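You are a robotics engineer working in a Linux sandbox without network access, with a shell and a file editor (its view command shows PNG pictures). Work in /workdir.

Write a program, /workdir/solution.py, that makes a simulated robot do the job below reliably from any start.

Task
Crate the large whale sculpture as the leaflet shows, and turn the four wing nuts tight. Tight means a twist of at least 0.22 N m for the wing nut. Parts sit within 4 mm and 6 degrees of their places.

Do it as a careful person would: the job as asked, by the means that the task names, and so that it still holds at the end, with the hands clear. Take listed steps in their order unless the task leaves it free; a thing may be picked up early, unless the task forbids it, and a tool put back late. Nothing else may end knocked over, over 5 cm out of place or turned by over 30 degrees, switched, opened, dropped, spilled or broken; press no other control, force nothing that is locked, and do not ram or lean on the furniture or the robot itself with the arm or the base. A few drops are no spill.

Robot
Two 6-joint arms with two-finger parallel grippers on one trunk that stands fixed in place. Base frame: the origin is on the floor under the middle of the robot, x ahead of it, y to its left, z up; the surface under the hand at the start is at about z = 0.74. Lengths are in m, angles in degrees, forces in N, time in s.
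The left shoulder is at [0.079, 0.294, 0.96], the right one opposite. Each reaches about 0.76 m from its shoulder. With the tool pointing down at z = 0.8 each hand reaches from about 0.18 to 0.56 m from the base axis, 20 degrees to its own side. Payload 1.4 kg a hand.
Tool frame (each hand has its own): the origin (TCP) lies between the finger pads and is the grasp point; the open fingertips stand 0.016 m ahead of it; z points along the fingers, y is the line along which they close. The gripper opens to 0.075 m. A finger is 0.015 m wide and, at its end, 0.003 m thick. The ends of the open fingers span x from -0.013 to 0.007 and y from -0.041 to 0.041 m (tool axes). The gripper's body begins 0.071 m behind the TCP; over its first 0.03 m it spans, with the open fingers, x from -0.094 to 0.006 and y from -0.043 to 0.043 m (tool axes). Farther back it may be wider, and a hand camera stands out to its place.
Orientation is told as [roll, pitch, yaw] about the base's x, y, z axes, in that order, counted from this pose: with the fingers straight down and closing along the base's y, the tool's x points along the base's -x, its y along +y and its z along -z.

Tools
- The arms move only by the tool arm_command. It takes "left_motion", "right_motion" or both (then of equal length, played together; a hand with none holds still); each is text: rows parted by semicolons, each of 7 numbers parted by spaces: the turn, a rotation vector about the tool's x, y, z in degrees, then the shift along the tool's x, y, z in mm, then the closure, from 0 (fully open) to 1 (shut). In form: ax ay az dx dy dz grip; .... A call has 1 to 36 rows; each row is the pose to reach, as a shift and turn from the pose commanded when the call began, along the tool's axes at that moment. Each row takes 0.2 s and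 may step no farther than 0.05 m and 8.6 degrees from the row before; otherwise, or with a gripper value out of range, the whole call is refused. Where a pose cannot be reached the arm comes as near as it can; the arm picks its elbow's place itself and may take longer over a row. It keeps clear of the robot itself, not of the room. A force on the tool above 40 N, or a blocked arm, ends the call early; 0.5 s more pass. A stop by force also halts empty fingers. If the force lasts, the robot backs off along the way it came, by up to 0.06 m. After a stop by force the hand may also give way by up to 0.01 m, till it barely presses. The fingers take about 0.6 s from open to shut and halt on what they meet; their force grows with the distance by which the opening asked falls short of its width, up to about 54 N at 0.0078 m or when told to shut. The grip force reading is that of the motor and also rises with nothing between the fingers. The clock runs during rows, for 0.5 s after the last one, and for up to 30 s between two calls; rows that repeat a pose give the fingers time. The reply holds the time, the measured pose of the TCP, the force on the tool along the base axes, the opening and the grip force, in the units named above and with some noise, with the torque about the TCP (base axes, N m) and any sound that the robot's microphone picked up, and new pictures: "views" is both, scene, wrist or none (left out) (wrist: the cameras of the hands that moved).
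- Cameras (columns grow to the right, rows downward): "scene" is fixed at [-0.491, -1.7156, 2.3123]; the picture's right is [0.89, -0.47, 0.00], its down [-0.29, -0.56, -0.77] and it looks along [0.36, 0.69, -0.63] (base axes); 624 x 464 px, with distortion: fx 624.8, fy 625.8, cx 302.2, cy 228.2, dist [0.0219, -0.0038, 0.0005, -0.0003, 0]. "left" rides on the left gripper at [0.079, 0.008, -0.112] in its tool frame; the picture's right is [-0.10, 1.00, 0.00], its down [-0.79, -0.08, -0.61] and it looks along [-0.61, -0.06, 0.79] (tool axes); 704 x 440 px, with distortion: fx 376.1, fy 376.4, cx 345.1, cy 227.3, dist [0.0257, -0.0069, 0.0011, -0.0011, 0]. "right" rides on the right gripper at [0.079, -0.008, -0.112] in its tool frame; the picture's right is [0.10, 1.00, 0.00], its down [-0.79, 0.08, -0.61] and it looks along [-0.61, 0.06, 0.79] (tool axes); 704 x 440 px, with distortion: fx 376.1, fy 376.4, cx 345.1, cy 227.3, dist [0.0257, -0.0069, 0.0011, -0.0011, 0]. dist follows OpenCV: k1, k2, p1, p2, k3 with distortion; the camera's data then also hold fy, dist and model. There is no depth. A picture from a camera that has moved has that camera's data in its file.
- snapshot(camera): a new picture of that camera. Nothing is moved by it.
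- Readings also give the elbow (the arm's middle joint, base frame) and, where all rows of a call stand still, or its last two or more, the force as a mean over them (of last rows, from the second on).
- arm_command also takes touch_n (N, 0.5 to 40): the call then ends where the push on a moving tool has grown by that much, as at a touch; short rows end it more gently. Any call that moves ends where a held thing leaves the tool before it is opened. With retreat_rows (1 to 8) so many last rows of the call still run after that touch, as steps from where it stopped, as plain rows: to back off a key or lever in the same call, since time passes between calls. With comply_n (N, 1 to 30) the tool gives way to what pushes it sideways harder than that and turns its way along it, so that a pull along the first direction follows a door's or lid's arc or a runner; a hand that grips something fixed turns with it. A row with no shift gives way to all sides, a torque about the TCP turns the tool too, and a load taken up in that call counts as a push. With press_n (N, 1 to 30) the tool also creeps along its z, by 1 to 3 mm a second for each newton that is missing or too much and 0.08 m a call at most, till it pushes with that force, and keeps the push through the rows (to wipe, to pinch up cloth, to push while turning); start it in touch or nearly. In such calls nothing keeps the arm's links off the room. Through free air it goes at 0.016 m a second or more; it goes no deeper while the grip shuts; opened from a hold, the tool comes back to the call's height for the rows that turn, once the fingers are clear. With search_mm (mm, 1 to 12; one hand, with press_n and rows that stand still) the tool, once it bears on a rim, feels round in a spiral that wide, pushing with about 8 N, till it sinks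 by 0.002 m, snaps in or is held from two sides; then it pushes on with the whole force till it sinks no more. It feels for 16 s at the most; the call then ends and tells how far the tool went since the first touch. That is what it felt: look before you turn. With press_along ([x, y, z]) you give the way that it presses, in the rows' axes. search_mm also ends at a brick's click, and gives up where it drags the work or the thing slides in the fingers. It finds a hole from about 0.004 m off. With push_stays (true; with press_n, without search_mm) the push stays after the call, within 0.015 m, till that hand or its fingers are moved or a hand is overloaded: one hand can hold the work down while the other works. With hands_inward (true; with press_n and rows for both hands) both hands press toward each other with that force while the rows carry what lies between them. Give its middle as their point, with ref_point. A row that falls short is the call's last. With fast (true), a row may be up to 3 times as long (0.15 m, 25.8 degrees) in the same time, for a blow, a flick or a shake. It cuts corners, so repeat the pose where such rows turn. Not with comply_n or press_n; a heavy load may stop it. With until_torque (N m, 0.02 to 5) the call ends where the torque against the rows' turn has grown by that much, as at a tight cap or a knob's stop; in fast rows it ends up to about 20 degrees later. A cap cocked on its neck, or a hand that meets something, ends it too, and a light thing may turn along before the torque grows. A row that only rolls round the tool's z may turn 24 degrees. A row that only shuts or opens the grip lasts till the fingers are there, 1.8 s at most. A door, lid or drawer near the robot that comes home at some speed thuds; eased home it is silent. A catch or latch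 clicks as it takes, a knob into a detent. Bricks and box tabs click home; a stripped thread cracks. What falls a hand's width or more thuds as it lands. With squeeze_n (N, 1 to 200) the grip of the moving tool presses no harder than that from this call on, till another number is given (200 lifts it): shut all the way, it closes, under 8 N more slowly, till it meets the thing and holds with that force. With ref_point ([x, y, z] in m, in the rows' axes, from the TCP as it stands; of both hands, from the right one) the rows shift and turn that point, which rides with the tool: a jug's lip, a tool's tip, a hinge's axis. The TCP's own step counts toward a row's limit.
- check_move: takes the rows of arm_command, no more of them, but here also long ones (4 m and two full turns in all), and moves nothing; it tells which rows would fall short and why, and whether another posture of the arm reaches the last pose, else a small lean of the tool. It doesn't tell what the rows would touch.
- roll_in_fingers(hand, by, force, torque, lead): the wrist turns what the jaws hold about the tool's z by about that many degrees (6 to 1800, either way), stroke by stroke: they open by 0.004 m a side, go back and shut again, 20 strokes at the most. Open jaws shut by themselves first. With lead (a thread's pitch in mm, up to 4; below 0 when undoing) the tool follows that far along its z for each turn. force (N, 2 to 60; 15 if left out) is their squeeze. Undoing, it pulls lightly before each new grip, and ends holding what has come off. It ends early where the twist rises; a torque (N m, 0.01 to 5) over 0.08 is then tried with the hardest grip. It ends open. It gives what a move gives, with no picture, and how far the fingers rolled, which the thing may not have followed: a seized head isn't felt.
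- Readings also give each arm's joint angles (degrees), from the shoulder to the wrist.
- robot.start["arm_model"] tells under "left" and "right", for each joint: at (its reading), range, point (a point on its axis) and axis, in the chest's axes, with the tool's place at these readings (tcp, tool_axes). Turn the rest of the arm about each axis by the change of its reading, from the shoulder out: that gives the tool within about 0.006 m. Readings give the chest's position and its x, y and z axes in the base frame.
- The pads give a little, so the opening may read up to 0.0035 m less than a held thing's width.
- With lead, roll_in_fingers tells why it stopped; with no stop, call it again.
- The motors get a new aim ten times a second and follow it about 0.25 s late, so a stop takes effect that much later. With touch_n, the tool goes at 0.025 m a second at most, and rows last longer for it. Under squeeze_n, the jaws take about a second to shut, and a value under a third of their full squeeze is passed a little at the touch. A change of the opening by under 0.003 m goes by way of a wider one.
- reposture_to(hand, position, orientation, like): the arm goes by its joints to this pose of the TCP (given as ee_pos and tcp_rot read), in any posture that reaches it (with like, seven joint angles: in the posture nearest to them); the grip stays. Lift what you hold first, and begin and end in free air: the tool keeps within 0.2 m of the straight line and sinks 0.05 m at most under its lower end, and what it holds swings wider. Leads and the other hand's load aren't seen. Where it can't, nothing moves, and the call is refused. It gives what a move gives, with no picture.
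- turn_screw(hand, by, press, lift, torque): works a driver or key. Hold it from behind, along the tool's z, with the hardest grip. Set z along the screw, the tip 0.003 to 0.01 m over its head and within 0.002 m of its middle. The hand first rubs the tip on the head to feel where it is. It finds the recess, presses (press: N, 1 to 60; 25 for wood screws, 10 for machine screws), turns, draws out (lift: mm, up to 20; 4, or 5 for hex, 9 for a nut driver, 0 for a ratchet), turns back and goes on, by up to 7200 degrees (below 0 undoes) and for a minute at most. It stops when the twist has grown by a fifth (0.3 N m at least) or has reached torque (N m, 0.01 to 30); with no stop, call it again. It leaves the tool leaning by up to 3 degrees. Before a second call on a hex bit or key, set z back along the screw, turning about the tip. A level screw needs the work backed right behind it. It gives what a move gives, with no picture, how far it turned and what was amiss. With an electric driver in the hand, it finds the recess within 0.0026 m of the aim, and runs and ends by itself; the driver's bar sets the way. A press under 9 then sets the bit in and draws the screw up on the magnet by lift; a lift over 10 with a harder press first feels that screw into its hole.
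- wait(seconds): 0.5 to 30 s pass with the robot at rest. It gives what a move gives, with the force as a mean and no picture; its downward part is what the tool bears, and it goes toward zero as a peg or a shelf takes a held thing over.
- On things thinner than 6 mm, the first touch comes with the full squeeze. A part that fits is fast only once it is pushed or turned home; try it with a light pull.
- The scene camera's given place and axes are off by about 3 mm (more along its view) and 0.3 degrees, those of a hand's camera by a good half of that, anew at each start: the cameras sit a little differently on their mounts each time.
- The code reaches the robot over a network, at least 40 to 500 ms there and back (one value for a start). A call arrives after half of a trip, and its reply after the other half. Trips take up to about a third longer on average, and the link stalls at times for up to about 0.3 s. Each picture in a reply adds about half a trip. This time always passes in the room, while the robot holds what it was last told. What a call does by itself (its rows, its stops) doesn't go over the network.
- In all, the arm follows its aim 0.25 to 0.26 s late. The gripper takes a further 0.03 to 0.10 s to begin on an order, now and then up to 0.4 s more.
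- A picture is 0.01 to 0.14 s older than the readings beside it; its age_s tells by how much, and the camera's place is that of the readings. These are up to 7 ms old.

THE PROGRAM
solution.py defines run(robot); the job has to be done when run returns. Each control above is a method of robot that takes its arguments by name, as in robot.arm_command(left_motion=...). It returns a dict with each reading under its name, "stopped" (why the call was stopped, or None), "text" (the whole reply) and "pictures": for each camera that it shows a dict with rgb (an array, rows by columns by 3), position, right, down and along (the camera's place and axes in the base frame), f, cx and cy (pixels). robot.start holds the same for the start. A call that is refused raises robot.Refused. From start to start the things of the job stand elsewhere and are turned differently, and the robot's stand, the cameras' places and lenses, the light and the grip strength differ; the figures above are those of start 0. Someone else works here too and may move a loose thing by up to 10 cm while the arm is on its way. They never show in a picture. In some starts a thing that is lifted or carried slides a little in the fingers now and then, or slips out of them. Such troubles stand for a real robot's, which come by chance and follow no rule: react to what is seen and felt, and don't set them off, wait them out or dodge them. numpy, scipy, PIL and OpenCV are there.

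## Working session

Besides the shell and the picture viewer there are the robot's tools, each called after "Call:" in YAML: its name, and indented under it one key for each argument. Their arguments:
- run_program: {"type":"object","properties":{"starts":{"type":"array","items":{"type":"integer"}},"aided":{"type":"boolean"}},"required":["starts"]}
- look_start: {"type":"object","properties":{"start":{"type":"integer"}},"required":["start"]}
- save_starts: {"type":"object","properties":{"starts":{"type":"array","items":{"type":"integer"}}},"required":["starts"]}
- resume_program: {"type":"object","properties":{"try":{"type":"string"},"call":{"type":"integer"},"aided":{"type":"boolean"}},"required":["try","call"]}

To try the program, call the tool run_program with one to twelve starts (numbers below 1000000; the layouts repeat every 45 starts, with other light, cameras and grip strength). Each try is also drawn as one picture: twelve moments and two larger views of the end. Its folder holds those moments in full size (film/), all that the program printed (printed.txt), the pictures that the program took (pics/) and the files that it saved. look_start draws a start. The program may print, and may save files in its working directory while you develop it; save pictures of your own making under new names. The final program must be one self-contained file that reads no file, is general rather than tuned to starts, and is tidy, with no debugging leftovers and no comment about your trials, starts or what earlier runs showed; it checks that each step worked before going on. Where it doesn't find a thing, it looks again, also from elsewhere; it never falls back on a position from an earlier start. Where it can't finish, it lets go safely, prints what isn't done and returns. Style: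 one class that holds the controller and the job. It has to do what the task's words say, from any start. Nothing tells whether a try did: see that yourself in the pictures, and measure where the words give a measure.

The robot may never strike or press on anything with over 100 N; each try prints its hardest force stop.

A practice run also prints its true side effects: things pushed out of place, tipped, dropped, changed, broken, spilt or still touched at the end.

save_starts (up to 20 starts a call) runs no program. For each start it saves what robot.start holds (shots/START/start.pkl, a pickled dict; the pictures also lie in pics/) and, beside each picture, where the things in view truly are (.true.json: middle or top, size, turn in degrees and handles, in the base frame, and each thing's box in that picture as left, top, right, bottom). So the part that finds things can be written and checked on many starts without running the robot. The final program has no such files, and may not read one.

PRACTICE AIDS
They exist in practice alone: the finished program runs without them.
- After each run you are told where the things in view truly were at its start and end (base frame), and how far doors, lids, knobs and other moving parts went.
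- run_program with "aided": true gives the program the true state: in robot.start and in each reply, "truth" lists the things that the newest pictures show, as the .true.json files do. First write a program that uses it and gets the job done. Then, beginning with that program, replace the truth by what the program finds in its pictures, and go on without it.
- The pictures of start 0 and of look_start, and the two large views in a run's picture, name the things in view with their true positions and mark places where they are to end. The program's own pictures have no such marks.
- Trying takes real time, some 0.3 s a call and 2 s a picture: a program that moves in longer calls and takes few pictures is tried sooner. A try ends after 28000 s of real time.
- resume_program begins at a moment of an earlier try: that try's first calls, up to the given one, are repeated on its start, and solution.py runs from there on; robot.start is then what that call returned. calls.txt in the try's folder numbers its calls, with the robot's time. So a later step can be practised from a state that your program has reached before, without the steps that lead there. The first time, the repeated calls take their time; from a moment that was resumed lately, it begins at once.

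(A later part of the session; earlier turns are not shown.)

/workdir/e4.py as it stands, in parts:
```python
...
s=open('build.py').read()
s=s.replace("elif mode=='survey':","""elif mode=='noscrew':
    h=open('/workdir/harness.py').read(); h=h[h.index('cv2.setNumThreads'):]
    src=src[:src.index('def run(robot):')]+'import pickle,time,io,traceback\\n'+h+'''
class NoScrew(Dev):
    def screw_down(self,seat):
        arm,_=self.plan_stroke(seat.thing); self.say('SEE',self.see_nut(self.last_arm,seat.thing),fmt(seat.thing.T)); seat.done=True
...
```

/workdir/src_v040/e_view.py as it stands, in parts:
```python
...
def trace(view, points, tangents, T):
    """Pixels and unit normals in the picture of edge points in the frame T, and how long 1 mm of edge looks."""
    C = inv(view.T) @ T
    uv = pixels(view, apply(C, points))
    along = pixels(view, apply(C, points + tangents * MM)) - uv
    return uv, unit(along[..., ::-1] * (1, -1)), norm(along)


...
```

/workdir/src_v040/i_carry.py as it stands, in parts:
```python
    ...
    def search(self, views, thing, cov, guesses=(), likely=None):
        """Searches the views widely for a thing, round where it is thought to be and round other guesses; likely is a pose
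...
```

```bash
cd /workdir && awk '/MOVE nut/{f=1} f' runs/040_start115/trace.txt | grep -v 'track.*\(base\|post\|lid\)' | grep -v '^\[[0-9]* [0-9]*\] twist [0-9.]* [0-9]* -\?0.0' | cut -c1-170 | head -150
```

```text
[518 1098] MOVE nut (-169.2 104.0 -25.9|0.0 0.0 27.3) r24/24:2.3 pinch [0. 0. 6.] to (63.0 -118.0 106.9|0.0 0.0 0.0)
[520 1106]   track right nut ok share 0.92 seen 62 sur 0 [ 0.04 -0.    0.   -0.01 -0.   -0.3 ]
[520 1106]   track right nut ok share 0.87 seen 68 sur 0 [-0.24 -0.45 -0.   -0.01 -0.   -0.33]
[520 1106]   track right nut ok share 0.94 seen 61 sur 0 [-0.09 -0.31 -0.01  0.01  0.    0.06]
[522 1110]   track right nut ok share 0.77 seen 76 sur 2 [ 0.11  0.46  0.29 -0.05 -0.02 -0.96]
[523 1111] settle 0.52 in 1
[525 1114] settle 0.50 in 1
[526 1115] grip w 14.7
[528 1117]   track right nut ok share 0.92 seen 63 sur 0 [ 0.06  0.09  0.37 -0.05 -0.68 -0.08]
[530 1123]   track right nut ok share 0.84 seen 63 sur 0 [-0.27  0.02  0.29 -0.01  1.46 -0.22]
[530 1123] peck [-1.8 -6.  11.3] [-1.8 -6.1 11.2] F [-3. -0. -0.] w 14.7
[532 1125]   track right nut ok share 0.85 seen 64 sur 1 [-0.56 -0.07  0.37 -0.07  0.19 -0.1 ]
[533 1128] peck [-0.2  0.7 -0.3] [-0.2  0.7 -0.3] F [ 2. -0.  4.] w 14.7
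[534 1130] swing [-0.4 13.4  0.1] F [ 1. -1.  0.] w 14.7
[537 1133]   track right nut ok share 0.91 seen 64 sur 1 [-0.3  -0.03 -0.   -0.18  0.53  0.08]
[538 1136] peck [ 1.1  1.4 -0. ] [1.1 1.4 0. ] F [-0.  2.  3.] w 14.7
[539 1138] swing [-0.4  8.  -0. ] F [ 2. -1.  4.] w 14.7
[542 1140]   track right nut ok share 0.90 seen 64 sur 0 [-0.12 -0.01  0.01 -0.08  0.18 -0.01]
[544 1144]   track right nut ok share 0.87 seen 64 sur 0 [-0.25 -0.05  0.27 -0.11  0.   -0.05]
[544 1144] peck [-0.8 -0.8 -4.2] [-0.8 -0.8 -4.2] F [2. 0. 1.] w 14.7
[545 1146] swing [ 0.1 -1.7 -0.4] F [-1.  3.  1.] w 14.7
[546 1148] bottom [-0.6 -0.2  0.4] [0.1 0.3 0. ] F [-4. -0. -0.] w 14.7
[549 1154] STROKE right (63.0 -118.0 106.9|0.0 0.0 -54.1) 145 tilt 45
[551 1161]   track right nut ok share 0.90 seen 93 sur 2 [ 0.32  0.12 -0.21 -0.8  -0.5   2.27]
[555 1168] twist 6.2 29 -0.17 [ 1.4 -2.4  3.9] [ 0.9  0.3 -0.4] F [5. 1. 6.] w 13.7
[561 1183] twist 5.4 29 -0.10 [ 0.9 -2.7  3.8] [ 1.   0.3 -0.6] F [4. 1. 6.] w 13.3
[564 1188]   track right nut ok share 0.83 seen 107 sur 3 [-0.78 -0.2  -0.28 -0.73 -0.55 -0.58]
[565 1190] twist 4.3 0 -0.11 [-0.4 -0.   1.5] [-0.2  0.1 -0.2] F [-2.  1.  0.] w 13.6
[569 1200] twist 3.9 29 -0.10 [ 0.6 -3.1  5.9] [ 1.1  0.3 -0.4] F [6. 1. 4.] w 14.1
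[577 1218]   track right nut ok share 0.82 seen 107 sur 2 [-0.57  0.08  0.12 -0.46 -1.06  0.26]
[597 1256]   track right nut ok share 0.77 seen 108 sur 1 [-0.25  0.03  0.79  0.36  0.12  4.04]
[602 1263] twist 0.7 28 0.33 [-2.3 -1.7  3.7] [ 0.1  0.7 -0.9] F [-0. -2.  0.] w 13.8
[603 1264] twist 0.7 29 0.33 [-2.7 -1.3  3.8] [ 0.3  0.5 -1.1] F [5. 1. 4.] w 13.9
[605 1269] twist 0.3 0 0.20 [-0.2  0.8  2.4] [-0.5 -0.3 -0.5] F [ 1. -1.  2.] w 31.0
[606 1270] twist 0.3 1 0.29 [-0.1  0.8  2.2] [-0.5 -0.9 -1.2] F [ 2. -0. -0.] w 31.0
[607 1271] twist 0.3 2 0.37 [-0.7  1.1  2.5] [-0.8 -1.2 -1.7] F [ 3. -0.  1.] w 30.9
[608 1272] twist 0.3 3 0.48 [-0.   0.7  2.5] [-1.4 -1.2 -2.2] F [ 1. -1.  0.] w 30.9
[612 1277]   track right nut ok share 0.86 seen 92 sur 1 [-0.33 -0.12  0.11  0.07 -0.34 -0.24]
[612 1277] tight [  63.2 -118.1  100.8] F [-0.  0. -1.] w 51.7
[612 1277] MOVE nut (-181.9 -168.9 -26.1|-0.1 0.0 59.6) r0/0:1.1 pinch [0. 0. 6.] to (-63.0 -118.0 106.9|0.0 0.0 0.0)
[615 1287]   track right nut ok share 0.98 seen 58 sur 1 [-1.15 -0.31 -0.05  0.01  0.05 -0.81]
[617 1290]   track right nut ok share 0.95 seen 81 sur 0 [ 0.05  0.17 -0.01  0.11 -0.04 -0.14]
[617 1290] settle 2.07 in 0
[620 1294] settle 1.29 in 2
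[621 1295] grip w 14.7
[623 1297]   track right nut ok share 0.80 seen 63 sur 0 [ 0.14  0.02 -0.25 -0.   -0.17 -1.18]
[625 1301]   track right nut ok share 0.78 seen 62 sur 3 [ 0.22 -0.24  0.78  0.21  1.39  0.99]
[625 1301] peck [ 0.2  0.6 10.1] [ 0.2  0.7 10. ] F [-2. -0. -1.] w 14.7
[627 1303]   track right nut ok share 0.82 seen 62 sur 0 [ 0.16 -0.01  0.08  0.03 -0.35  0.1 ]
[629 1307]   track right nut ok share 0.78 seen 61 sur 12 [ 0.9   0.3   1.27 -0.47 -2.27  0.03]
[629 1307] peck [-0.1  0.8 -3.7] [-0.1  0.8 -3.6] F [0. 0. 5.] w 14.7
[630 1309] swing [ 0.  -1.7 -0.2] F [-0.  4.  0.] w 14.7
[631 1311] bottom [0.5 0.3 0.9] [ 0.4 -0.9 -0.4] F [-2. -1.  1.] w 14.7
[634 1315] STROKE right (-63.0 -118.0 106.9|0.0 0.0 68.0) 165 tilt 0
[637 1325]   track right nut ok share 0.92 seen 93 sur 0 [-0.15  0.1  -0.19 -0.33 -0.06  2.38]
[640 1329] twist 6.2 0 -0.46 [-1.2 -0.4  1.2] [-0.1 -0.4  1. ] F [-1.  1. -0.] w 17.5
[649 1351]   track right nut ok share 0.89 seen 106 sur 1 [-0.17  0.16  0.89 -0.06 -0.03 -1.31]
[662 1383]   track right nut ok share 0.92 seen 107 sur 0 [-0.05  0.18  0.11 -0.32  0.27  1.95]
[677 1416]   track right nut ok share 0.89 seen 107 sur 1 [-0.12  0.18  0.5  -0.69  0.28  2.31]
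[686 1432] twist 0.8 21 0.40 [ 1.7 -0.7 -0.4] [ 0.8  0.5 -4. ] F [0. 0. 0.] w 13.7
[687 1433] twist 0.8 22 0.49 [ 1.6 -0.6 -0.2] [ 0.9  0.4 -4.5] F [-3. -0. -0.] w 13.8
[691 1438]   track right nut ok share 0.85 seen 89 sur 1 [-0.05  0.21 -0.73  0.27 -0.01 -1.58]
[691 1438] tight [ -63.1 -117.9  100. ] F [ 0.  0. -1.] w 51.9
[691 1438] MOVE nut (-141.9 17.8 -26.0|0.1 0.0 14.4) l18/18:2.1 pinch [0. 0. 6.] to (-63.0 118.0 106.9|0.0 0.0 0.0)
[695 1451]   track left nut ok share 0.94 seen 62 sur 0 [ 0.48 -0.58 -0.24 -0.03 -0.01  0.16]
[695 1451]   track left nut ok share 0.95 seen 73 sur 0 [-0.2   0.01 -0.13 -0.01  0.01  0.15]
[697 1454]   track left nut ok share 0.96 seen 75 sur 2 [-0.55 -0.49  0.04 -0.09 -0.05  0.03]
[698 1455] settle 1.24 in 1
[701 1458] settle 0.50 in 2
[702 1459] grip w 14.8
[704 1461]   track left nut ok share 0.86 seen 62 sur 5 [ 0.31 -0.79 -0.45  0.09 -2.31 -0.06]
[707 1474]   track left nut ok share 0.90 seen 62 sur 0 [ 0.22 -0.03  0.33 -0.24  0.01 -0.23]
[707 1474] peck [ 1.5  3.7 11.7] [ 1.5  3.6 11.6] F [-3.  2. -1.] w 14.8
[709 1476]   track left nut ok share 0.88 seen 62 sur 1 [-0.12  0.03 -0.5   0.08 -0.77  0.02]
[711 1480]   track left nut ok share 0.88 seen 62 sur 0 [ 0.11  0.   -0.04 -0.04 -0.19  0.03]
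[711 1480] peck [ 0.3  1.  -7.1] [ 0.3  1.  -7.1] F [-2.  2.  3.] w 14.8
[712 1482] swing [ 1.5  1.5 -0. ] F [-4. -0.  1.] w 14.8
[713 1484] bottom [-0.8  0.4 -1.7] [-0.1  0.   0.5] F [ 4. -3. -1.] w 14.8
[716 1488] STROKE right (-63.0 118.0 106.9|0.0 0.0 -105.1) 165 tilt 25
[719 1499]   track right nut ok share 0.88 seen 82 sur 1 [-0.21  0.16  0.09  0.69  0.24 -0.23]
[728 1518] twist 5.3 0 -0.12 [-2.1  0.1  1.1] [-0.2  0.1 -0.2] F [-3. -1. -1.] w 14.8
[731 1525]   track right nut ok share 0.91 seen 102 sur 1 [-0.13 -0.03  0.09 -0.35 -0.62  0.81]
[744 1557]   track right nut ok share 0.87 seen 103 sur 1 [-0.11 -0.22 -0.05 -0.28 -0.36 -2.46]
[759 1590]   track right nut ok share 0.87 seen 103 sur 2 [-0.1  -0.4   0.02 -0.17 -0.92 -1.  ]
[768 1606] twist 0.6 21 0.38 [-1.9  0.4  0.1] [-0.9  0.2 -2.2] F [0. 1. 1.] w 13.7
[769 1607] twist 0.6 22 0.43 [-1.7  0.4  0.2] [-1.  -0.  -2.7] F [-1. -2.  0.] w 13.7
[773 1611]   track right nut ok share 0.90 seen 83 sur 1 [ 0.15  0.45  0.43 -0.38  0.03 -1.61]
[773 1611] tight [-63.1 118.3 101.1] F [ 0. -0. -1.] w 51.7
[773 1611] MOVE nut (-111.6 79.2 -26.0|-0.1 -0.1 86.3) r48s15/48:6.4 pinch [ 0.  0. 13.] to (63.0 118.0 106.9|0.0 0.0 0.0)
[775 1619]   track right nut ok share 0.85 seen 92 sur 0 [ 0.08 -0.41  0.16 -0.13  0.02 -0.09]
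[777 1623]   track right nut ok share 0.85 seen 95 sur 0 [-0.03 -0.13  0.3  -0.09  0.07 -0.15]
[777 1623] settle 2.39 in 0
[780 1627] settle 1.03 in 2
[781 1628] grip w 34.4
[783 1630]   track right nut ok share 0.82 seen 90 sur 7 [ 0.36 -0.97  0.11 -5.41 -0.45 -0.31]
[785 1637]   track right nut ok share 0.61 seen 85 sur 1 [-0.09  0.59 -0.07  2.95 -0.01 -0.04]
[785 1637] search ['0.60/86', '0.60/86'] F [1. 1. 0.] w 34.4
[785 1637]   search nut False [0. 0. 0. 0. 0. 0.]
[785 1637] peck [ 0.6  3.6 17.3] [ 0.6  3.7 17.1] F [1. 1. 0.] w 34.4
[787 1640]   track right nut ok share 0.68 seen 85 sur 1 [-0.01  0.58 -0.07  1.95  0.25 -0.03]
[787 1640] search ['0.67/86', '0.67/86'] F [3. 2. 1.] w 34.2
[787 1640]   track right nut ok share 0.64 seen 86 sur 0 [-0.19  0.06  0.03 -0.1   0.   -0.03]
[787 1640]   search nut False [-0.27  0.2   0.06  0.05  0.12 -0.04]
[788 1644] peck [ 4.3 -3.1 -0.6] [ 4.3 -3.2 -0.5] F [-1. -0.  7.] w 34.2
[789 1645] swing [ 3.3 -2.2  0.4] F [-3.  1.  3.] w 34.2
[790 1647] bottom [-1.  -7.1  4.9] [-1.9 -0.2 -1. ] F [-0. -0.  3.] w 34.2
[793 1651] STROKE right (63.0 118.0 106.9|0.0 0.0 62.7) 105 tilt 45
[795 1658]   track right nut NO share 0.40 seen 55 sur 2 [0. 0. 0. 0. 0. 0.]
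[802 1669]   track right nut NO share 0.40 seen 58 sur 3 [0. 0. 0. 0. 0. 0.]
[807 1678]   track right nut NO share 0.32 seen 59 sur 1 [0. 0. 0. 0. 0. 0.]
[810 1682]   track right nut NO share 0.43 seen 56 sur 3 [0. 0. 0. 0. 0. 0.]
[810 1682] tight [ 63.  118.  101.7] F [ 2.  1. -1.] w 51.9
[810 1682] TROUBLE RuntimeError('a nut has come off its rod') advance
[814 1690] detect nut 0.0s
[814 1690] detect nut 0.0s
[814 1690] detect nut 0.0s
[814 1690] detect nut 0.0s
[814 1690] detect nut 0.1s
[814 1690] detect nut 0.0s
[814 1690] detect nut 0.0s
[814 1690] detect nut 0.1s
[823 1709] detect nut 2.0s
[823 1709] detect nut 0.0s
[823 1709] detect nut 0.0s
[823 1709] detect nut 0.0s
[823 1709] detect nut 1.9s
[823 1709] detect nut 0.1s
[823 1709] detect nut 0.1s
[823 1709] detect nut 0.3s
[831 1734] detect nut 3.9s
[831 1734] detect nut 0.1s
[831 1734] detect nut 0.1s
[831 1734] detect nut 0.1s
[831 1734] detect nut 3.2s
[831 1734] detect nut 11.7s 
      (165.7 165.6 -14.4|123.2 0.3 -72.9) share 0.83 merit 71 lead 71
[831 1734] detect nut 0.3s
[831 1734] detect nut 0.3s
[831 1734] detect nut 0.2s
[831 1734] detect nut 4.1s
[831 1734] TROUBLE LookupError('no hand can bring a nut to its place') advance
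[832 1764] end cpu 193 wall 3079
```

```bash
cd /workdir && cat > tn.sh <<'E'
#!/bin/bash
sed -n '/MOVE lid/,$p' runs/$1/trace.txt | sed -n '/MOVE nut/,$p' | grep -v "settle\|detect nut [0-9.]*s$\|track [a-z]* \(base\|post\|lid\)\|nut ok share 0.[89]\|nut ok share 1\|twist" | sed 's/ F \[/ F[/; s/  */ /g' | cut -c1-125
E
chmod +x tn.sh; for r in 114 120; do echo == $r; ./tn.sh 040_start$r; done
```

```text
== 114
[486 998] MOVE nut (-125.6 49.4 -25.7|-0.1 -0.0 36.8) r42/42:2.8 pinch [0. 0. 6.] to (63.0 118.0 106.9|0.0 0.0 0.0)
[492 1011] grip w 14.8
[494 1014] track right nut ok share 0.79 seen 55 sur 0 [ 0.08 0.13 0.65 -0.06 -0.85 -0.4 ]
[496 1020] peck [-4.2 0.9 15.8] [-4.2 0.9 15.8] F[0. 0. 1.] w 14.8
[499 1025] peck [ 0.1 2.8 -0.3] [ 0.1 2.9 -0.3] F[-1. 0. 6.] w 14.8
[500 1027] swing [ 4.7 -5.6 0.8] F[0. 2. 3.] w 14.8
[501 1029] peck [ 4.5 -1.3 -0.1] [ 4.5 -1.3 -0. ] F[0. 1. 7.] w 14.8
[502 1031] swing [ 2.6 -2.1 0.3] F[-2. 0. 3.] w 14.8
[503 1032] bottom [ 6.6 -1.4 5.4] [ 0.3 -1.2 -0.4] F[1. 1. 2.] w 14.8
[506 1037] STROKE right (63.0 118.0 106.9|0.0 0.0 -36.1) 140 tilt 45
[508 1045] track right nut NO share 0.47 seen 77 sur 2 [0. 0. 0. 0. 0. 0.]
[514 1056] track right nut NO share 0.39 seen 113 sur 5 [0. 0. 0. 0. 0. 0.]
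[518 1065] track right nut NO share 0.45 seen 60 sur 16 [0. 0. 0. 0. 0. 0.]
[521 1068] track right nut NO share 0.52 seen 67 sur 2 [0. 0. 0. 0. 0. 0.]
[521 1068] tight [ 63. 118. 101.7] F[-4. -0. -1.] w 52.6
[521 1068] TROUBLE RuntimeError('a nut has come off its rod') advance
[526 1080] detect nut 0.2s 
 (44.0 118.2 99.7|-0.1 0.0 170.7) share 0.85 merit 35 lead 35
[526 1080] MOVE nut (44.0 118.2 99.7|-0.1 0.0 170.7) r24/24:2.7 pinch [0. 0. 6.] to (63.0 118.0 106.9|0.0 0.0 0.0)
[533 1096] grip w 14.6
[537 1101] peck [ 1.5 1.1 18.9] [ 1.5 1. 19. ] F[-2. -1. -0.] w 14.6
[540 1106] peck [ 1.5 1. -1. ] [ 1.5 1. -0.9] F[3. 1. 7.] w 14.6
[541 1108] swing [ 5.4 -8. 0.3] F[1. 2. 3.] w 14.6
[546 1114] peck [-0.1 0. -5.2] [-0.1 0. -5.2] F[-0. -0. -1.] w 14.6
[547 1115] swing [ 0.8 -1.8 -0.2] F[0. 3. 1.] w 14.6
[548 1117] bottom [-0.2 0.2 -0.3] [ 0. -0.2 -0. ] F[1. 1. 3.] w 14.6
[551 1121] STROKE right (63.0 118.0 106.9|0.0 0.0 165.5) 140 tilt 45
[615 1238] tight [ 62.8 118. 99.7] F[-1. 0. -1.] w 51.9
[615 1238] MOVE nut (-195.7 -72.6 -25.8|-0.1 0.1 30.1) r12/12:3.2 pinch [ 0. 0. 13.] to (63.0 -118.0 106.9|0.0 0.0 0.0)
[621 1252] grip w 34.9
[625 1262] peck [-2.4 2.5 13. ] [-2.4 2.5 13. ] F[-3. -0. -1.] w 34.9
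[628 1267] peck [ 0.8 -0. 1. ] [ 0.8 -0. 1. ] F[-2. 1. 6.] w 34.9
[629 1268] swing [-0. 2.2 0.5] F[-2. -2. 2.] w 34.9
[630 1270] bottom [-1.1 0.4 5.9] [0.4 0.4 0.2] F[2. 1. 5.] w 34.9
[633 1274] STROKE right (63.0 -118.0 106.9|0.0 0.0 -159.0) 165 tilt 10
[635 1281] track right nut NO share 0.30 seen 73 sur 0 [0. 0. 0. 0. 0. 0.]
[641 1292] track right nut NO share 0.41 seen 73 sur 2 [0. 0. 0. 0. 0. 0.]
[646 1302] track right nut NO share 0.46 seen 74 sur 1 [0. 0. 0. 0. 0. 0.]
[649 1306] track right nut NO share 0.30 seen 66 sur 3 [0. 0. 0. 0. 0. 0.]
[649 1306] tight [ 63. -118. 99.7] F[2. 0. 1.] w 51.8
[649 1306] TROUBLE RuntimeError('a nut has come off its rod') advance
[661 1330] detect nut 0.2s 
 (-17.5 -227.3 -26.3|0.1 -0.0 130.0) share 0.93 merit 40 lead 40
[661 1330] MOVE nut (-17.5 -227.3 -26.3|0.1 -0.0 130.0) r6/6:1.4 pinch [0. 0. 6.] to (63.0 -118.0 106.9|0.0 0.0 0.0)
[670 1349] grip w 15.1
[674 1356] peck [-1. -1.5 13.9] [-1. -1.5 13.9] F[ 3. -0. 0.] w 15.1
[676 1358] track right nut ok share 0.77 seen 64 sur 1 [0.39 0.01 0.9 0.15 1.02 0.23]
[677 1361] peck [-0.3 2.5 0.7] [-0.3 2.5 0.7] F[-0. 0. 6.] w 15.1
[678 1362] swing [ 0.1 -5. 0. ] F[1. 1. 2.] w 15.1
[679 1364] bottom [-0.1 0.1 1.2] [ 0.1 -1. -0.4] F[ 1. -0. 3.] w 15.1
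[682 1368] STROKE right (63.0 -118.0 106.9|0.0 0.0 68.4) 165 tilt 10
[747 1492] tight [ 62.9 -118. 100.4] F[-0. 0. -1.] w 51.7
[747 1492] MOVE nut (-193.0 126.7 -26.8|0.0 0.0 60.9) r0/0:1.4 pinch [0. 0. 6.] to (-63.0 -118.0 106.9|0.0 0.0 0.0)
[755 1506] grip w 14.9
[757 1508] track right nut ok share 0.73 seen 62 sur 2 [-0. 0.41 1.09 -0.49 0.28 -0.87]
[759 1513] peck [ 1.4 0.1 15. ] [ 1.4 0.1 15.1] F[-0. -0. 1.] w 14.9
[763 1519] peck [-0.1 -0.2 -5.2] [-0.1 -0.2 -5.2] F[2. 0. 5.] w 14.9
[764 1521] swing [ 0.3 -2.4 -0.3] F[0. 4. 4.] w 14.9
[765 1522] bottom [-0.3 -0.6 -0.8] [ 0.5 0.1 -0.8] F[0. 0. 0.] w 14.9
[768 1529] STROKE right (-63.0 -118.0 106.9|0.0 0.0 -90.9) 165 tilt 0
[829 1647] tight [ -63.1 -118. 100.7] F[ 0. -0. -1.] w 51.9
[829 1647] MOVE nut (-142.6 -21.6 -26.1|0.1 0.0 4.9) l12/12:1.8 pinch [0. 0. 6.] to (-63.0 118.0 106.9|0.0 0.0 0.0)
[838 1667] grip w 15.0
[840 1669] track left nut NO share 0.53 seen 63 sur 4 [0. 0. 0. 0. 0. 0.]
[840 1669] search ['0.45/63', '0.76/66'] F[ 0. -2. -1.] w 15.0
[840 1669] track left nut ok share 0.71 seen 65 sur 0 [ 0.71 -0.02 0.17 -0. -2.28 0.16]
[840 1669] search nut True [ 6.1 0.31 -6.82 -0.2 1.72 0.77]
[843 1682] peck [ 4.5 3. 15.1] [ 4.5 3. 15.8] F[-0. 0. 0.] w 15.0
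[847 1689] peck [-1.1 2.9 -6.8] [-1.1 2.9 -6.8] F[-0. 0. 3.] w 15.0
[848 1691] swing [ 8.3 11.5 -4.6] F[-2. 0. 0.] w 15.0
[853 1698] peck [ 0.6 1.6 -6.8] [ 0.6 1.6 -6.8] F[ 3. -0. 4.] w 15.0
[854 1700] swing [ 5.6 8.6 -2.4] F[-3. 2. -0.] w 15.0
[859 1707] peck [-1.1 2.2 -6.7] [-1.1 2.2 -6.7] F[1. 1. 3.] w 15.0
[860 1709] swing [ 5.7 7.5 -1.5] F[-1. 0. 1.] w 15.0
[865 1716] peck [-0.3 -1.2 -4.8] [-0.3 -1.2 -4.8] F[1. 1. 5.] w 15.0
[866 1718] swing [ 5. 6.5 -1.3] F[ 1. -0. 2.] w 15.0
[868 1721] peck [ 1.1 1.4 -7.5] [ 1.1 1.4 -7.5] F[1. 0. 4.] w 15.0
[869 1723] swing [2.6 3.3 0.2] F[-3. -1. 2.] w 15.0
[870 1725] bottom [-2.4 -0.5 -1.1] [-0.1 0.1 0.6] F[ 2. -0. -0.] w 15.0
[873 1729] STROKE right (-63.0 118.0 106.9|0.0 0.0 -125.5) 165 tilt 0
[876 1739] track right nut NO share 0.50 seen 95 sur 7 [0. 0. 0. 0. 0. 0.]
[901 1796] track right nut ok share 0.65 seen 105 sur 11 [ 0.82 1.04 -0.08 0. 0.76 10.34]
[916 1827] track right nut ok share 0.72 seen 101 sur 10 [ 0.61 1.09 -0.37 -0.87 -0.04 8.74]
[949 1874] tight [-63.1 118.2 101.4] F[-2. -2. -1.] w 51.7
[950 1878] end cpu 176 wall 3880
== 120
[503 1086] MOVE nut (-174.7 -169.6 -26.1|-0.1 0.1 4.3) r24/24:2.4 pinch [0. 0. 6.] to (63.0 -118.0 106.9|0.0 0.0 0.0)
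[511 1102] grip w 14.7
[515 1110] peck [2.8 2.4 8.8] [2.8 2.4 8.8] F[-3. -0. -1.] w 14.7
[518 1115] peck [-1.3 -0.5 2.4] [-1.3 -0.5 2.4] F[-2. -0. 2.] w 14.7
[519 1118] peck [-0.6 0.9 1.7] [-0.6 0.9 1.7] F[ 1. -0. 8.] w 14.7
[521 1121] peck [ 1. -0.4 2.7] [ 1. -0.3 2.8] F[-2. -0. 6.] w 14.7
[522 1124] peck [-0.4 -0.3 2.6] [-0.4 -0.2 2.7] F[ 3. -0. 9.] w 14.7
[523 1125] swing [-0.1 1.7 0.3] F[-3. -3. 3.] w 14.7
[524 1127] bottom [-0.1 -0.6 7.2] [-0.5 -0.5 -0. ] F[-5. -2. 3.] w 14.7
[527 1133] STROKE right (63.0 -118.0 106.9|0.0 0.0 -37.1) 145 tilt 45
[529 1140] track right nut NO share 0.43 seen 68 sur 0 [0. 0. 0. 0. 0. 0.]
[535 1152] track right nut NO share 0.53 seen 63 sur 0 [0. 0. 0. 0. 0. 0.]
[540 1165] track right nut NO share 0.53 seen 76 sur 3 [0. 0. 0. 0. 0. 0.]
[543 1169] track right nut ok share 0.63 seen 57 sur 2 [ 0.02 0.05 0.01 0.36 -0.03 8.36]
[543 1169] tight [ 63. -118. 99.7] F[-4. 1. -0.] w 51.7
[543 1169] TROUBLE RuntimeError('a nut is not yet down and tight') advance
[543 1169] STROKE right (63.0 -118.0 99.7|0.4 -0.1 88.4) 145 tilt 45
[545 1172] track right nut NO share 0.58 seen 67 sur 11 [0. 0. 0. 0. 0. 0.]
[562 1203] track right nut NO share 0.60 seen 77 sur 4 [0. 0. 0. 0. 0. 0.]
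[570 1215] track right nut ok share 0.62 seen 79 sur 2 [ 0.05 -0.6 0.04 0.42 -0.54 1.06]
[578 1228] track right nut NO share 0.65 seen 76 sur 38 [0. 0. 0. 0. 0. 0.]
[582 1233] track right nut NO share 0.58 seen 84 sur 0 [0. 0. 0. 0. 0. 0.]
[582 1233] tight [ 63. -118. 109.7] F[-3. 1. -0.] w 52.0
[582 1233] TROUBLE RuntimeError('a nut has come off its rod') advance
[587 1243] detect nut 0.1s 
 (62.8 -75.7 100.8|0.2 0.0 9.8) share 0.94 merit 42 lead 42
[587 1243] MOVE nut (62.8 -75.7 100.8|0.2 0.0 9.8) r24/24:2.5 pinch [0. 0. 6.] to (63.0 -118.0 106.9|0.0 0.0 0.0)
[595 1260] grip w 14.8
[599 1265] peck [-0.8 0.1 11.5] [-0.8 0. 11.4] F[2. 1. 1.] w 14.8
[603 1270] peck [-0.8 0.2 -4.4] [-0.8 0.1 -4.4] F[1. 1. 2.] w 14.8
[604 1272] swing [ 0.2 -2.1 -0.3] F[-3. 3. 1.] w 14.8
[605 1274] bottom [-0.5 -0.8 0.5] [ 0.3 0.3 -0.1] F[-4. -0. -3.] w 14.8
[608 1280] STROKE right (63.0 -118.0 106.9|0.0 0.0 -43.7) 145 tilt 45
[628 1327] SHORT ["right hand out of reach, approached as far as the arm can: row 1 (row 1: the arm can't take that pose from
[631 1331] TROUBLE RuntimeError('the hand was stopped beside a nut') advance
[631 1331] STROKE right (63.2 -118.1 105.2|-1.1 -0.5 140.3) 145 tilt 45
[668 1406] tight [ 62.9 -118. 101.1] F[ 2. 0. -0.] w 52.0
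[668 1406] MOVE nut (-22.9 -174.6 -25.9|-0.0 0.0 61.2) r42/42:2.7 pinch [0. 0. 6.] to (63.0 118.0 106.9|0.0 0.0 0.0)
[677 1421] grip w 14.6
[679 1423] track right nut ok share 0.75 seen 58 sur 1 [ 0.09 0.07 1.25 0.19 -0.25 0.27]
[681 1430] peck [-5.8 10. 19.6] [-5.8 10.2 19.7] F[ 0. -1. 0.] w 14.6
[685 1436] peck [-1.8 1.3 -3.9] [-1.8 1.3 -3.9] F[-1. -0. 0.] w 14.6
[686 1438] swing [-1.1 2.2 0.1] F[ 1. -2. 3.] w 14.6
[687 1440] bottom [-0.7 2.1 1.2] [-0.3 0.2 -0.1] F[-3. -2. 1.] w 14.6
[690 1444] STROKE left (63.0 118.0 106.9|0.0 0.0 12.3) 125 tilt 50
[718 1507] track left nut ok share 0.79 seen 101 sur 3 [ 1. 0.35 -0.1 -0.26 0.51 -3.9 ]
[731 1535] track left nut ok share 0.79 seen 98 sur 0 [ 0.35 -0.12 -0.34 -0.15 0.27 -0.31]
[777 1610] tight [ 63.2 118.1 100.7] F[ 2. -1. -0.] w 52.2
[777 1610] MOVE nut (-141.0 -122.3 -26.1|-0.0 0.2 94.1) r6/6:1.2 pinch [0. 0. 6.] to (-63.0 -118.0 106.9|0.0 0.0 0.0)
[783 1622] grip w 14.9
[787 1629] peck [-0.6 0.1 15. ] [-0.6 0.1 15.1] F[-2. -0. -1.] w 14.9
[790 1634] peck [0.3 0.2 1.2] [0.3 0.2 1.2] F[ 1. -0. 6.] w 14.9
[791 1636] swing [-1.7 5.8 0.7] F[ 0. -2. 4.] w 14.9
[792 1638] peck [0.6 2.8 1.4] [0.6 2.8 1.4] F[ 2. -1. 8.] w 14.9
[793 1640] swing [-0.8 5.1 0.5] F[ 3. -2. 4.] w 14.9
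[794 1642] bottom [ 4.8 -3. 6. ] [-0.9 -0.9 0.6] F[1. 0. 4.] w 14.9
[797 1647] STROKE right (-63.0 -118.0 106.9|0.0 0.0 78.0) 165 tilt 0
[800 1657] track right nut NO share 0.38 seen 66 sur 4 [0. 0. 0. 0. 0. 0.]
[806 1669] track right nut NO share 0.34 seen 87 sur 5 [0. 0. 0. 0. 0. 0.]
[810 1678] track right nut NO share 0.37 seen 73 sur 9 [0. 0. 0. 0. 0. 0.]
[813 1682] track right nut NO share 0.37 seen 76 sur 4 [0. 0. 0. 0. 0. 0.]
[813 1682] tight [ -63. -118. 99.7] F[ 0. 0. -1.] w 51.7
[813 1682] TROUBLE RuntimeError('a nut has come off its rod') advance
[818 1695] detect nut 0.2s 
 (18.7 -169.0 -13.6|123.1 -1.1 111.7) share 0.85 merit 16 lead 16
[818 1695] MOVE nut (-160.7 103.3 -26.0|-0.0 -0.0 89.7) r0/0:1.1 pinch [0. 0. 6.] to (-63.0 -118.0 106.9|0.0 0.0 0.0)
[827 1713] grip w 14.7
[831 1720] peck [-0.4 0.6 12.8] [-0.4 0.7 12.8] F[0. 0. 0.] w 14.7
[835 1726] peck [-0.6 0.3 -4.9] [-0.6 0.3 -5. ] F[-1. 1. 5.] w 14.7
[836 1728] swing [-0.5 2.2 0.6] F[-1. -3. 0.] w 14.7
[837 1730] bottom [-0. 0.6 0.3] [-0.2 0.6 0.3] F[-1. -0. -0.] w 14.7
[840 1737] STROKE right (-63.0 -118.0 106.9|0.0 0.0 -32.5) 165 tilt 0
[898 1852] tight [ -62.9 -117.7 99.6] F[ 0. 0. -1.] w 52.0
[898 1852] TROUBLE LookupError('no hand can bring a nut to its place') advance
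[899 1857] end cpu 172 wall 3775
```

```bash
cd /workdir && cat > q.py <<'E'
import glob,re,numpy as np
num=lambda s:[float(x) for x in s.split()]
for f in sorted(glob.glob('runs/0[34][049]_start*/trace.txt')):
    if '030' in f: continue
    cur=None
    for l in open(f):
        w=l.split()
        if len(w)<4: continue
        if w[2]=='MOVE':
            cur=dict(s=[],tag=re.search(r'\) (\S+) pinch',l)[1].split(':')[0],z=0) if w[3]=='nut' else None
        if cur is None: continue
        b=re.findall(r'\[([^\]]*)\]',l)
        if w[2]=='grip': cur['w']=float(w[4])
        if w[2]=='peck':
            p=(np.array(num(b[1]))+num(b[2]))/2
            if p[2]<7: cur['s'].append('%.1f(%.0f)'%(p[2],np.hypot(*p[:2])))
        if w[2]=='swing': cur['s'].append('~%.0f'%np.hypot(*num(b[1])[:2]))
        if w[2]=='bottom': p=num(b[1]); cur['s'].append('B%.1f(%.0f)'%(p[2],np.hypot(*p[:2]))); cur['z']=1
        if cur['z'] and w[2]=='track' and w[4]=='nut':
            print(f[5:8],f.split('start')[1][:-10],'ON ' if w[5]=='ok' else 'OFF',w[7],cur['tag'],'w%.0f'%cur.get('w',0),*cur['s'][-9:]); cur=None
E
python q.py
```

```text
034 47 ON  0.97 r18/18 w35 -7.4(0) B-2.6(0)
034 47 ON  0.91 r30/30 w35 -9.3(0) B-0.8(2)
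034 47 ON  0.93 r0/0 w14 -4.7(0) B0.1(1)
034 47 ON  0.93 r0/0 w15 -4.9(1) B0.2(1)
034 48 ON  0.93 r6/6 w15 -6.4(1) B-1.4(0)
034 48 ON  0.89 r18/18 w35 -4.2(0) B0.9(1)
034 48 ON  0.89 r0/0 w15 2.5(0) 2.5(0) 1.0(1) -4.6(1) B0.4(1)
034 48 ON  0.90 l6/6 w35 -5.9(1) B-1.8(1)
034 50 ON  0.93 r12/12 w35 -3.2(2) B1.7(3)
034 50 ON  0.91 r0s15/0 w14 0.7(1) -6.3(1) B-1.2(1)
034 56 ON  0.90 r12/12 w35 -6.7(0) B-1.1(1)
034 56 ON  0.81 r0/0 w15 1.7(1) 1.4(1) 1.8(1) 1.7(1) 1.6(1) -2.2(1) B2.7(1)
034 56 ON  0.93 r18/18 w15 -5.9(1) B-0.4(1)
034 56 ON  0.96 l24s15/24 w34 -4.5(3) B-0.0(2)
034 59 ON  0.92 r0/0 w35 -3.5(1) B2.2(1)
034 59 ON  0.92 r0/0 w35 1.9(2) 1.9(2) 2.7(1) 2.5(2) -2.2(1) B2.8(1)
034 60 ON  0.90 r0/0 w15 -5.0(1) B0.3(1)
034 60 ON  0.88 r0/0 w15 0.0(1) -3.4(1) B1.2(1)
034 60 ON  0.92 r0/0 w14 -0.3(1) -5.4(1) B-0.4(1)
034 66 ON  0.90 l6/6 w35 -1.4(3) -6.2(1) B-1.3(1)
034 66 ON  0.89 r0s15/0 w14 -1.7(0) -6.4(2) B-0.3(2)
034 66 ON  0.90 r12/12 w15 -4.1(1) B-0.7(1)
039 102 ON  0.93 r6/6 w15 -1.2(2) ~5 B4.5(2)
039 102 ON  0.94 r30/30 w15 0.1(1) ~7 0.6(5) ~14 -4.8(0) ~2 B1.1(1)
039 102 ON  0.85 r0/0 w15 -3.7(0) ~2 B0.7(1)
039 102 ON  0.92 r0/0 w15 3.0(2) 3.0(1) ~9 2.7(3) 3.3(3) 3.2(2) -1.3(1) ~1 B3.6(2)
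039 103 OFF 0.42 r0/0 w15 -0.8(2) ~4 B4.0(3)
039 103 ON  0.95 r24/24 w35 -4.2(1) ~2 B0.3(1)
039 103 ON  0.88 r6/6 w15 -4.5(0) ~2 B0.9(1)
039 103 ON  0.87 r0/0 w15 -5.5(0) ~2 B-0.3(0)
039 104 ON  0.62 r36/36 w15 -0.4(2) ~3 B5.0(5)
039 104 ON  0.91 r12/12 w14 -5.3(1) ~2 B-0.6(2)
039 104 ON  0.88 r0/0 w15 -4.6(0) ~1 B0.9(1)
039 104 ON  0.96 r18s45/18 w14 -7.0(1) ~2 B-1.8(0)
039 107 ON  0.98 r6/6 w15 -0.4(2) ~7 -4.5(0) ~2 B0.6(1)
039 107 OFF 0.44 l24/24 w15 -0.7(0) ~11 0.3(0) ~8 0.7(4) ~6 B5.7(8)
039 107 ON  0.88 r0/0 w15 -5.6(0) ~3 B-0.6(1)
039 107 ON  0.86 l6/6 w15 0.8(1) ~2 B1.1(1)
039 108 OFF 0.27 r24/24 w15 -1.9(2) ~6 B4.8(9)
039 108 ON  0.91 r42/42 w14 -5.3(1) ~2 B-0.1(1)
039 108 ON  0.93 r0/0 w15 -5.2(2) ~2 B0.5(1)
039 108 ON  0.87 l0/0 w14 -3.5(1) ~2 B-0.3(1)
039 109 ON  0.85 r0/0 w15 -3.5(1) ~1 B1.1(1)
039 109 ON  0.86 r12/12 w15 0.0(3) ~6 -3.4(0) ~2 B1.3(0)
039 109 ON  0.93 l18/18 w15 -6.8(0) ~3 B-1.6(1)
039 109 ON  0.79 r12s30/12 w14 -4.5(1) ~2 B0.3(0)
039 110 ON  0.88 r0/0 w35 -5.2(1) ~1 B-0.3(1)
039 110 ON  0.87 r12/12 w35 -6.2(0) ~2 B3.0(1)
039 110 ON  0.87 l6/6 w14 -0.3(1) ~3 B-0.0(1)
039 110 ON  0.87 r0/0 w14 -5.2(0) ~3 B-0.6(1)
039 113 ON  0.93 r24/24 w15 -4.8(0) ~1 B0.1(0)
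039 113 ON  0.93 r42/42 w15 0.0(2) ~8 -4.2(2) ~3 B0.2(2)
039 113 ON  0.89 r0/0 w15 -3.2(1) ~2 B1.6(1)
039 113 OFF 0.37 l12/12 w15 3.8(0) 3.5(0) 4.0(2) 3.7(2) ~5 B8.4(5)
040 114 OFF 0.47 r42/42 w15 -0.3(3) ~7 -0.1(5) ~3 B5.4(7)
040 114 ON  0.87 r24/24 w15 -0.9(2) ~10 -5.2(0) ~2 B-0.3(0)
040 114 OFF 0.30 r12/12 w35 1.0(1) ~2 B5.9(1)
040 114 ON  0.85 r6/6 w15 0.7(3) ~5 B1.2(0)
040 114 ON  0.85 r0/0 w15 -5.2(0) ~2 B-0.8(1)
040 114 OFF 0.50 l12/12 w15 -6.8(2) ~10 -6.7(2) ~9 -4.8(1) ~8 -7.5(2) ~4 B-1.1(2)
040 115 ON  0.90 r24/24 w15 -0.3(1) ~13 0.0(2) ~8 -4.2(1) ~2 B0.4(1)
040 115 ON  0.92 r0/0 w15 -3.7(1) ~2 B0.9(1)
040 115 ON  0.88 l18/18 w15 -7.1(1) ~2 B-1.7(1)
040 115 OFF 0.40 r48s15/48 w34 -0.6(5) ~4 B4.9(7)
040 116 ON  0.87 r12/12 w15 -5.0(1) ~1 B0.6(1)
040 116 ON  0.81 r0/0 w15 -5.0(0) ~2 B0.0(1)
040 116 ON  0.94 l12/12 w15 -6.5(1) ~3 B-2.1(1)
040 116 ON  0.90 l48s30/48 w14 -0.6(1) ~13 -4.1(3) ~1 B1.1(2)
040 118 ON  0.89 r6/6 w15 -5.0(0) ~2 B0.5(1)
040 118 ON  0.94 r42/42 w15 -4.4(2) ~1 B0.8(2)
040 118 ON  0.94 r0/0 w15 -4.8(0) ~3 B0.3(1)
040 118 ON  0.87 l12/12 w15 -0.2(0) ~14 0.1(1) ~13 -4.5(1) ~2 B1.0(1)
040 119 ON  0.83 r6/6 w15 -0.5(1) ~11 -0.1(1) ~4 B1.3(1)
040 119 ON  0.86 r24/24 w15 -7.4(1) ~1 B-2.3(1)
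040 119 ON  0.87 r0/0 w15 0.3(1) ~4 B0.4(1)
040 119 ON  0.92 l12/12 w15 1.4(0) ~9 -2.5(2) ~2 B2.5(2)
040 120 OFF 0.43 r24/24 w15 2.4(1) 1.7(1) 2.8(1) 2.7(0) ~2 B7.2(1)
040 120 ON  0.92 r24/24 w15 -4.4(1) ~2 B0.5(1)
040 120 ON  0.80 r42/42 w15 -3.9(2) ~2 B1.2(2)
040 120 OFF 0.38 r6/6 w15 1.2(0) ~6 1.4(3) ~5 B6.0(6)
040 120 ON  0.95 r0/0 w15 -5.0(1) ~2 B0.3(1)
040 121 ON  0.92 r48/48 w14 -0.1(2) ~13 -4.4(1) ~2 B0.8(0)
040 121 ON  0.80 r36/36 w35 ~11 0.3(0) ~6 2.0(5) 1.6(0) ~9 -2.9(2) ~2 B1.5(1)
040 121 ON  0.88 r6/6 w15 -3.5(1) ~2 B1.3(2)
040 121 ON  0.85 r6/6 w15 -3.7(1) ~1 B1.7(1)
040 122 ON  0.92 r24/24 w15 -5.0(0) ~4 B0.5(1)
040 122 ON  0.90 r36/36 w15 -4.2(1) ~3 B1.4(1)
040 122 ON  0.95 l6/6 w15 -8.0(1) ~2 B-2.8(1)
040 122 ON  0.93 r18/18 w15 -5.3(1) ~2 B-0.3(0)
040 123 ON  0.92 r0/0 w15 -4.8(0) ~2 B0.3(1)
040 123 OFF 0.29 l48s15/48 w14 -1.1(2) ~1 B5.0(3)
040 123 ON  0.92 r0/0 w15 -4.2(1) ~4 B0.8(2)
040 123 ON  0.82 r12/12 w15 -4.8(0) ~2 B0.4(0)
040 123 OFF 0.30 r2><43,81/18 w15 0.8(1) ~4 B5.8(3)
040 124 ON  0.91 l36/36 w15 -5.0(1) ~2 B-0.1(0)
040 124 ON  0.95 r42/42 w35 -4.8(1) ~2 B1.1(1)
040 124 ON  0.93 l6/6 w15 -3.8(0) ~2 B1.3(1)
040 124 ON  0.87 r24/24 w15 -1.3(1) ~3 B-0.0(1)
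040 125 OFF 0.42 r42/42 w15 -0.8(3) ~6 B4.8(7)
040 125 OFF 0.56 l42/42 w15 0.2(3) ~4 B5.7(7)
040 125 OFF 0.37 r42/42 w15 -0.9(1) ~4 B5.2(4)
040 125 OFF 0.30 r0/0 w15 -0.3(0) ~4 B4.2(2)
040 125 ON  0.87 r0/0 w15 -5.5(1) ~2 B-0.4(1)
040 125 ON  0.89 r7s15/84 w34 -6.0(2) ~3 B-0.4(1)
```

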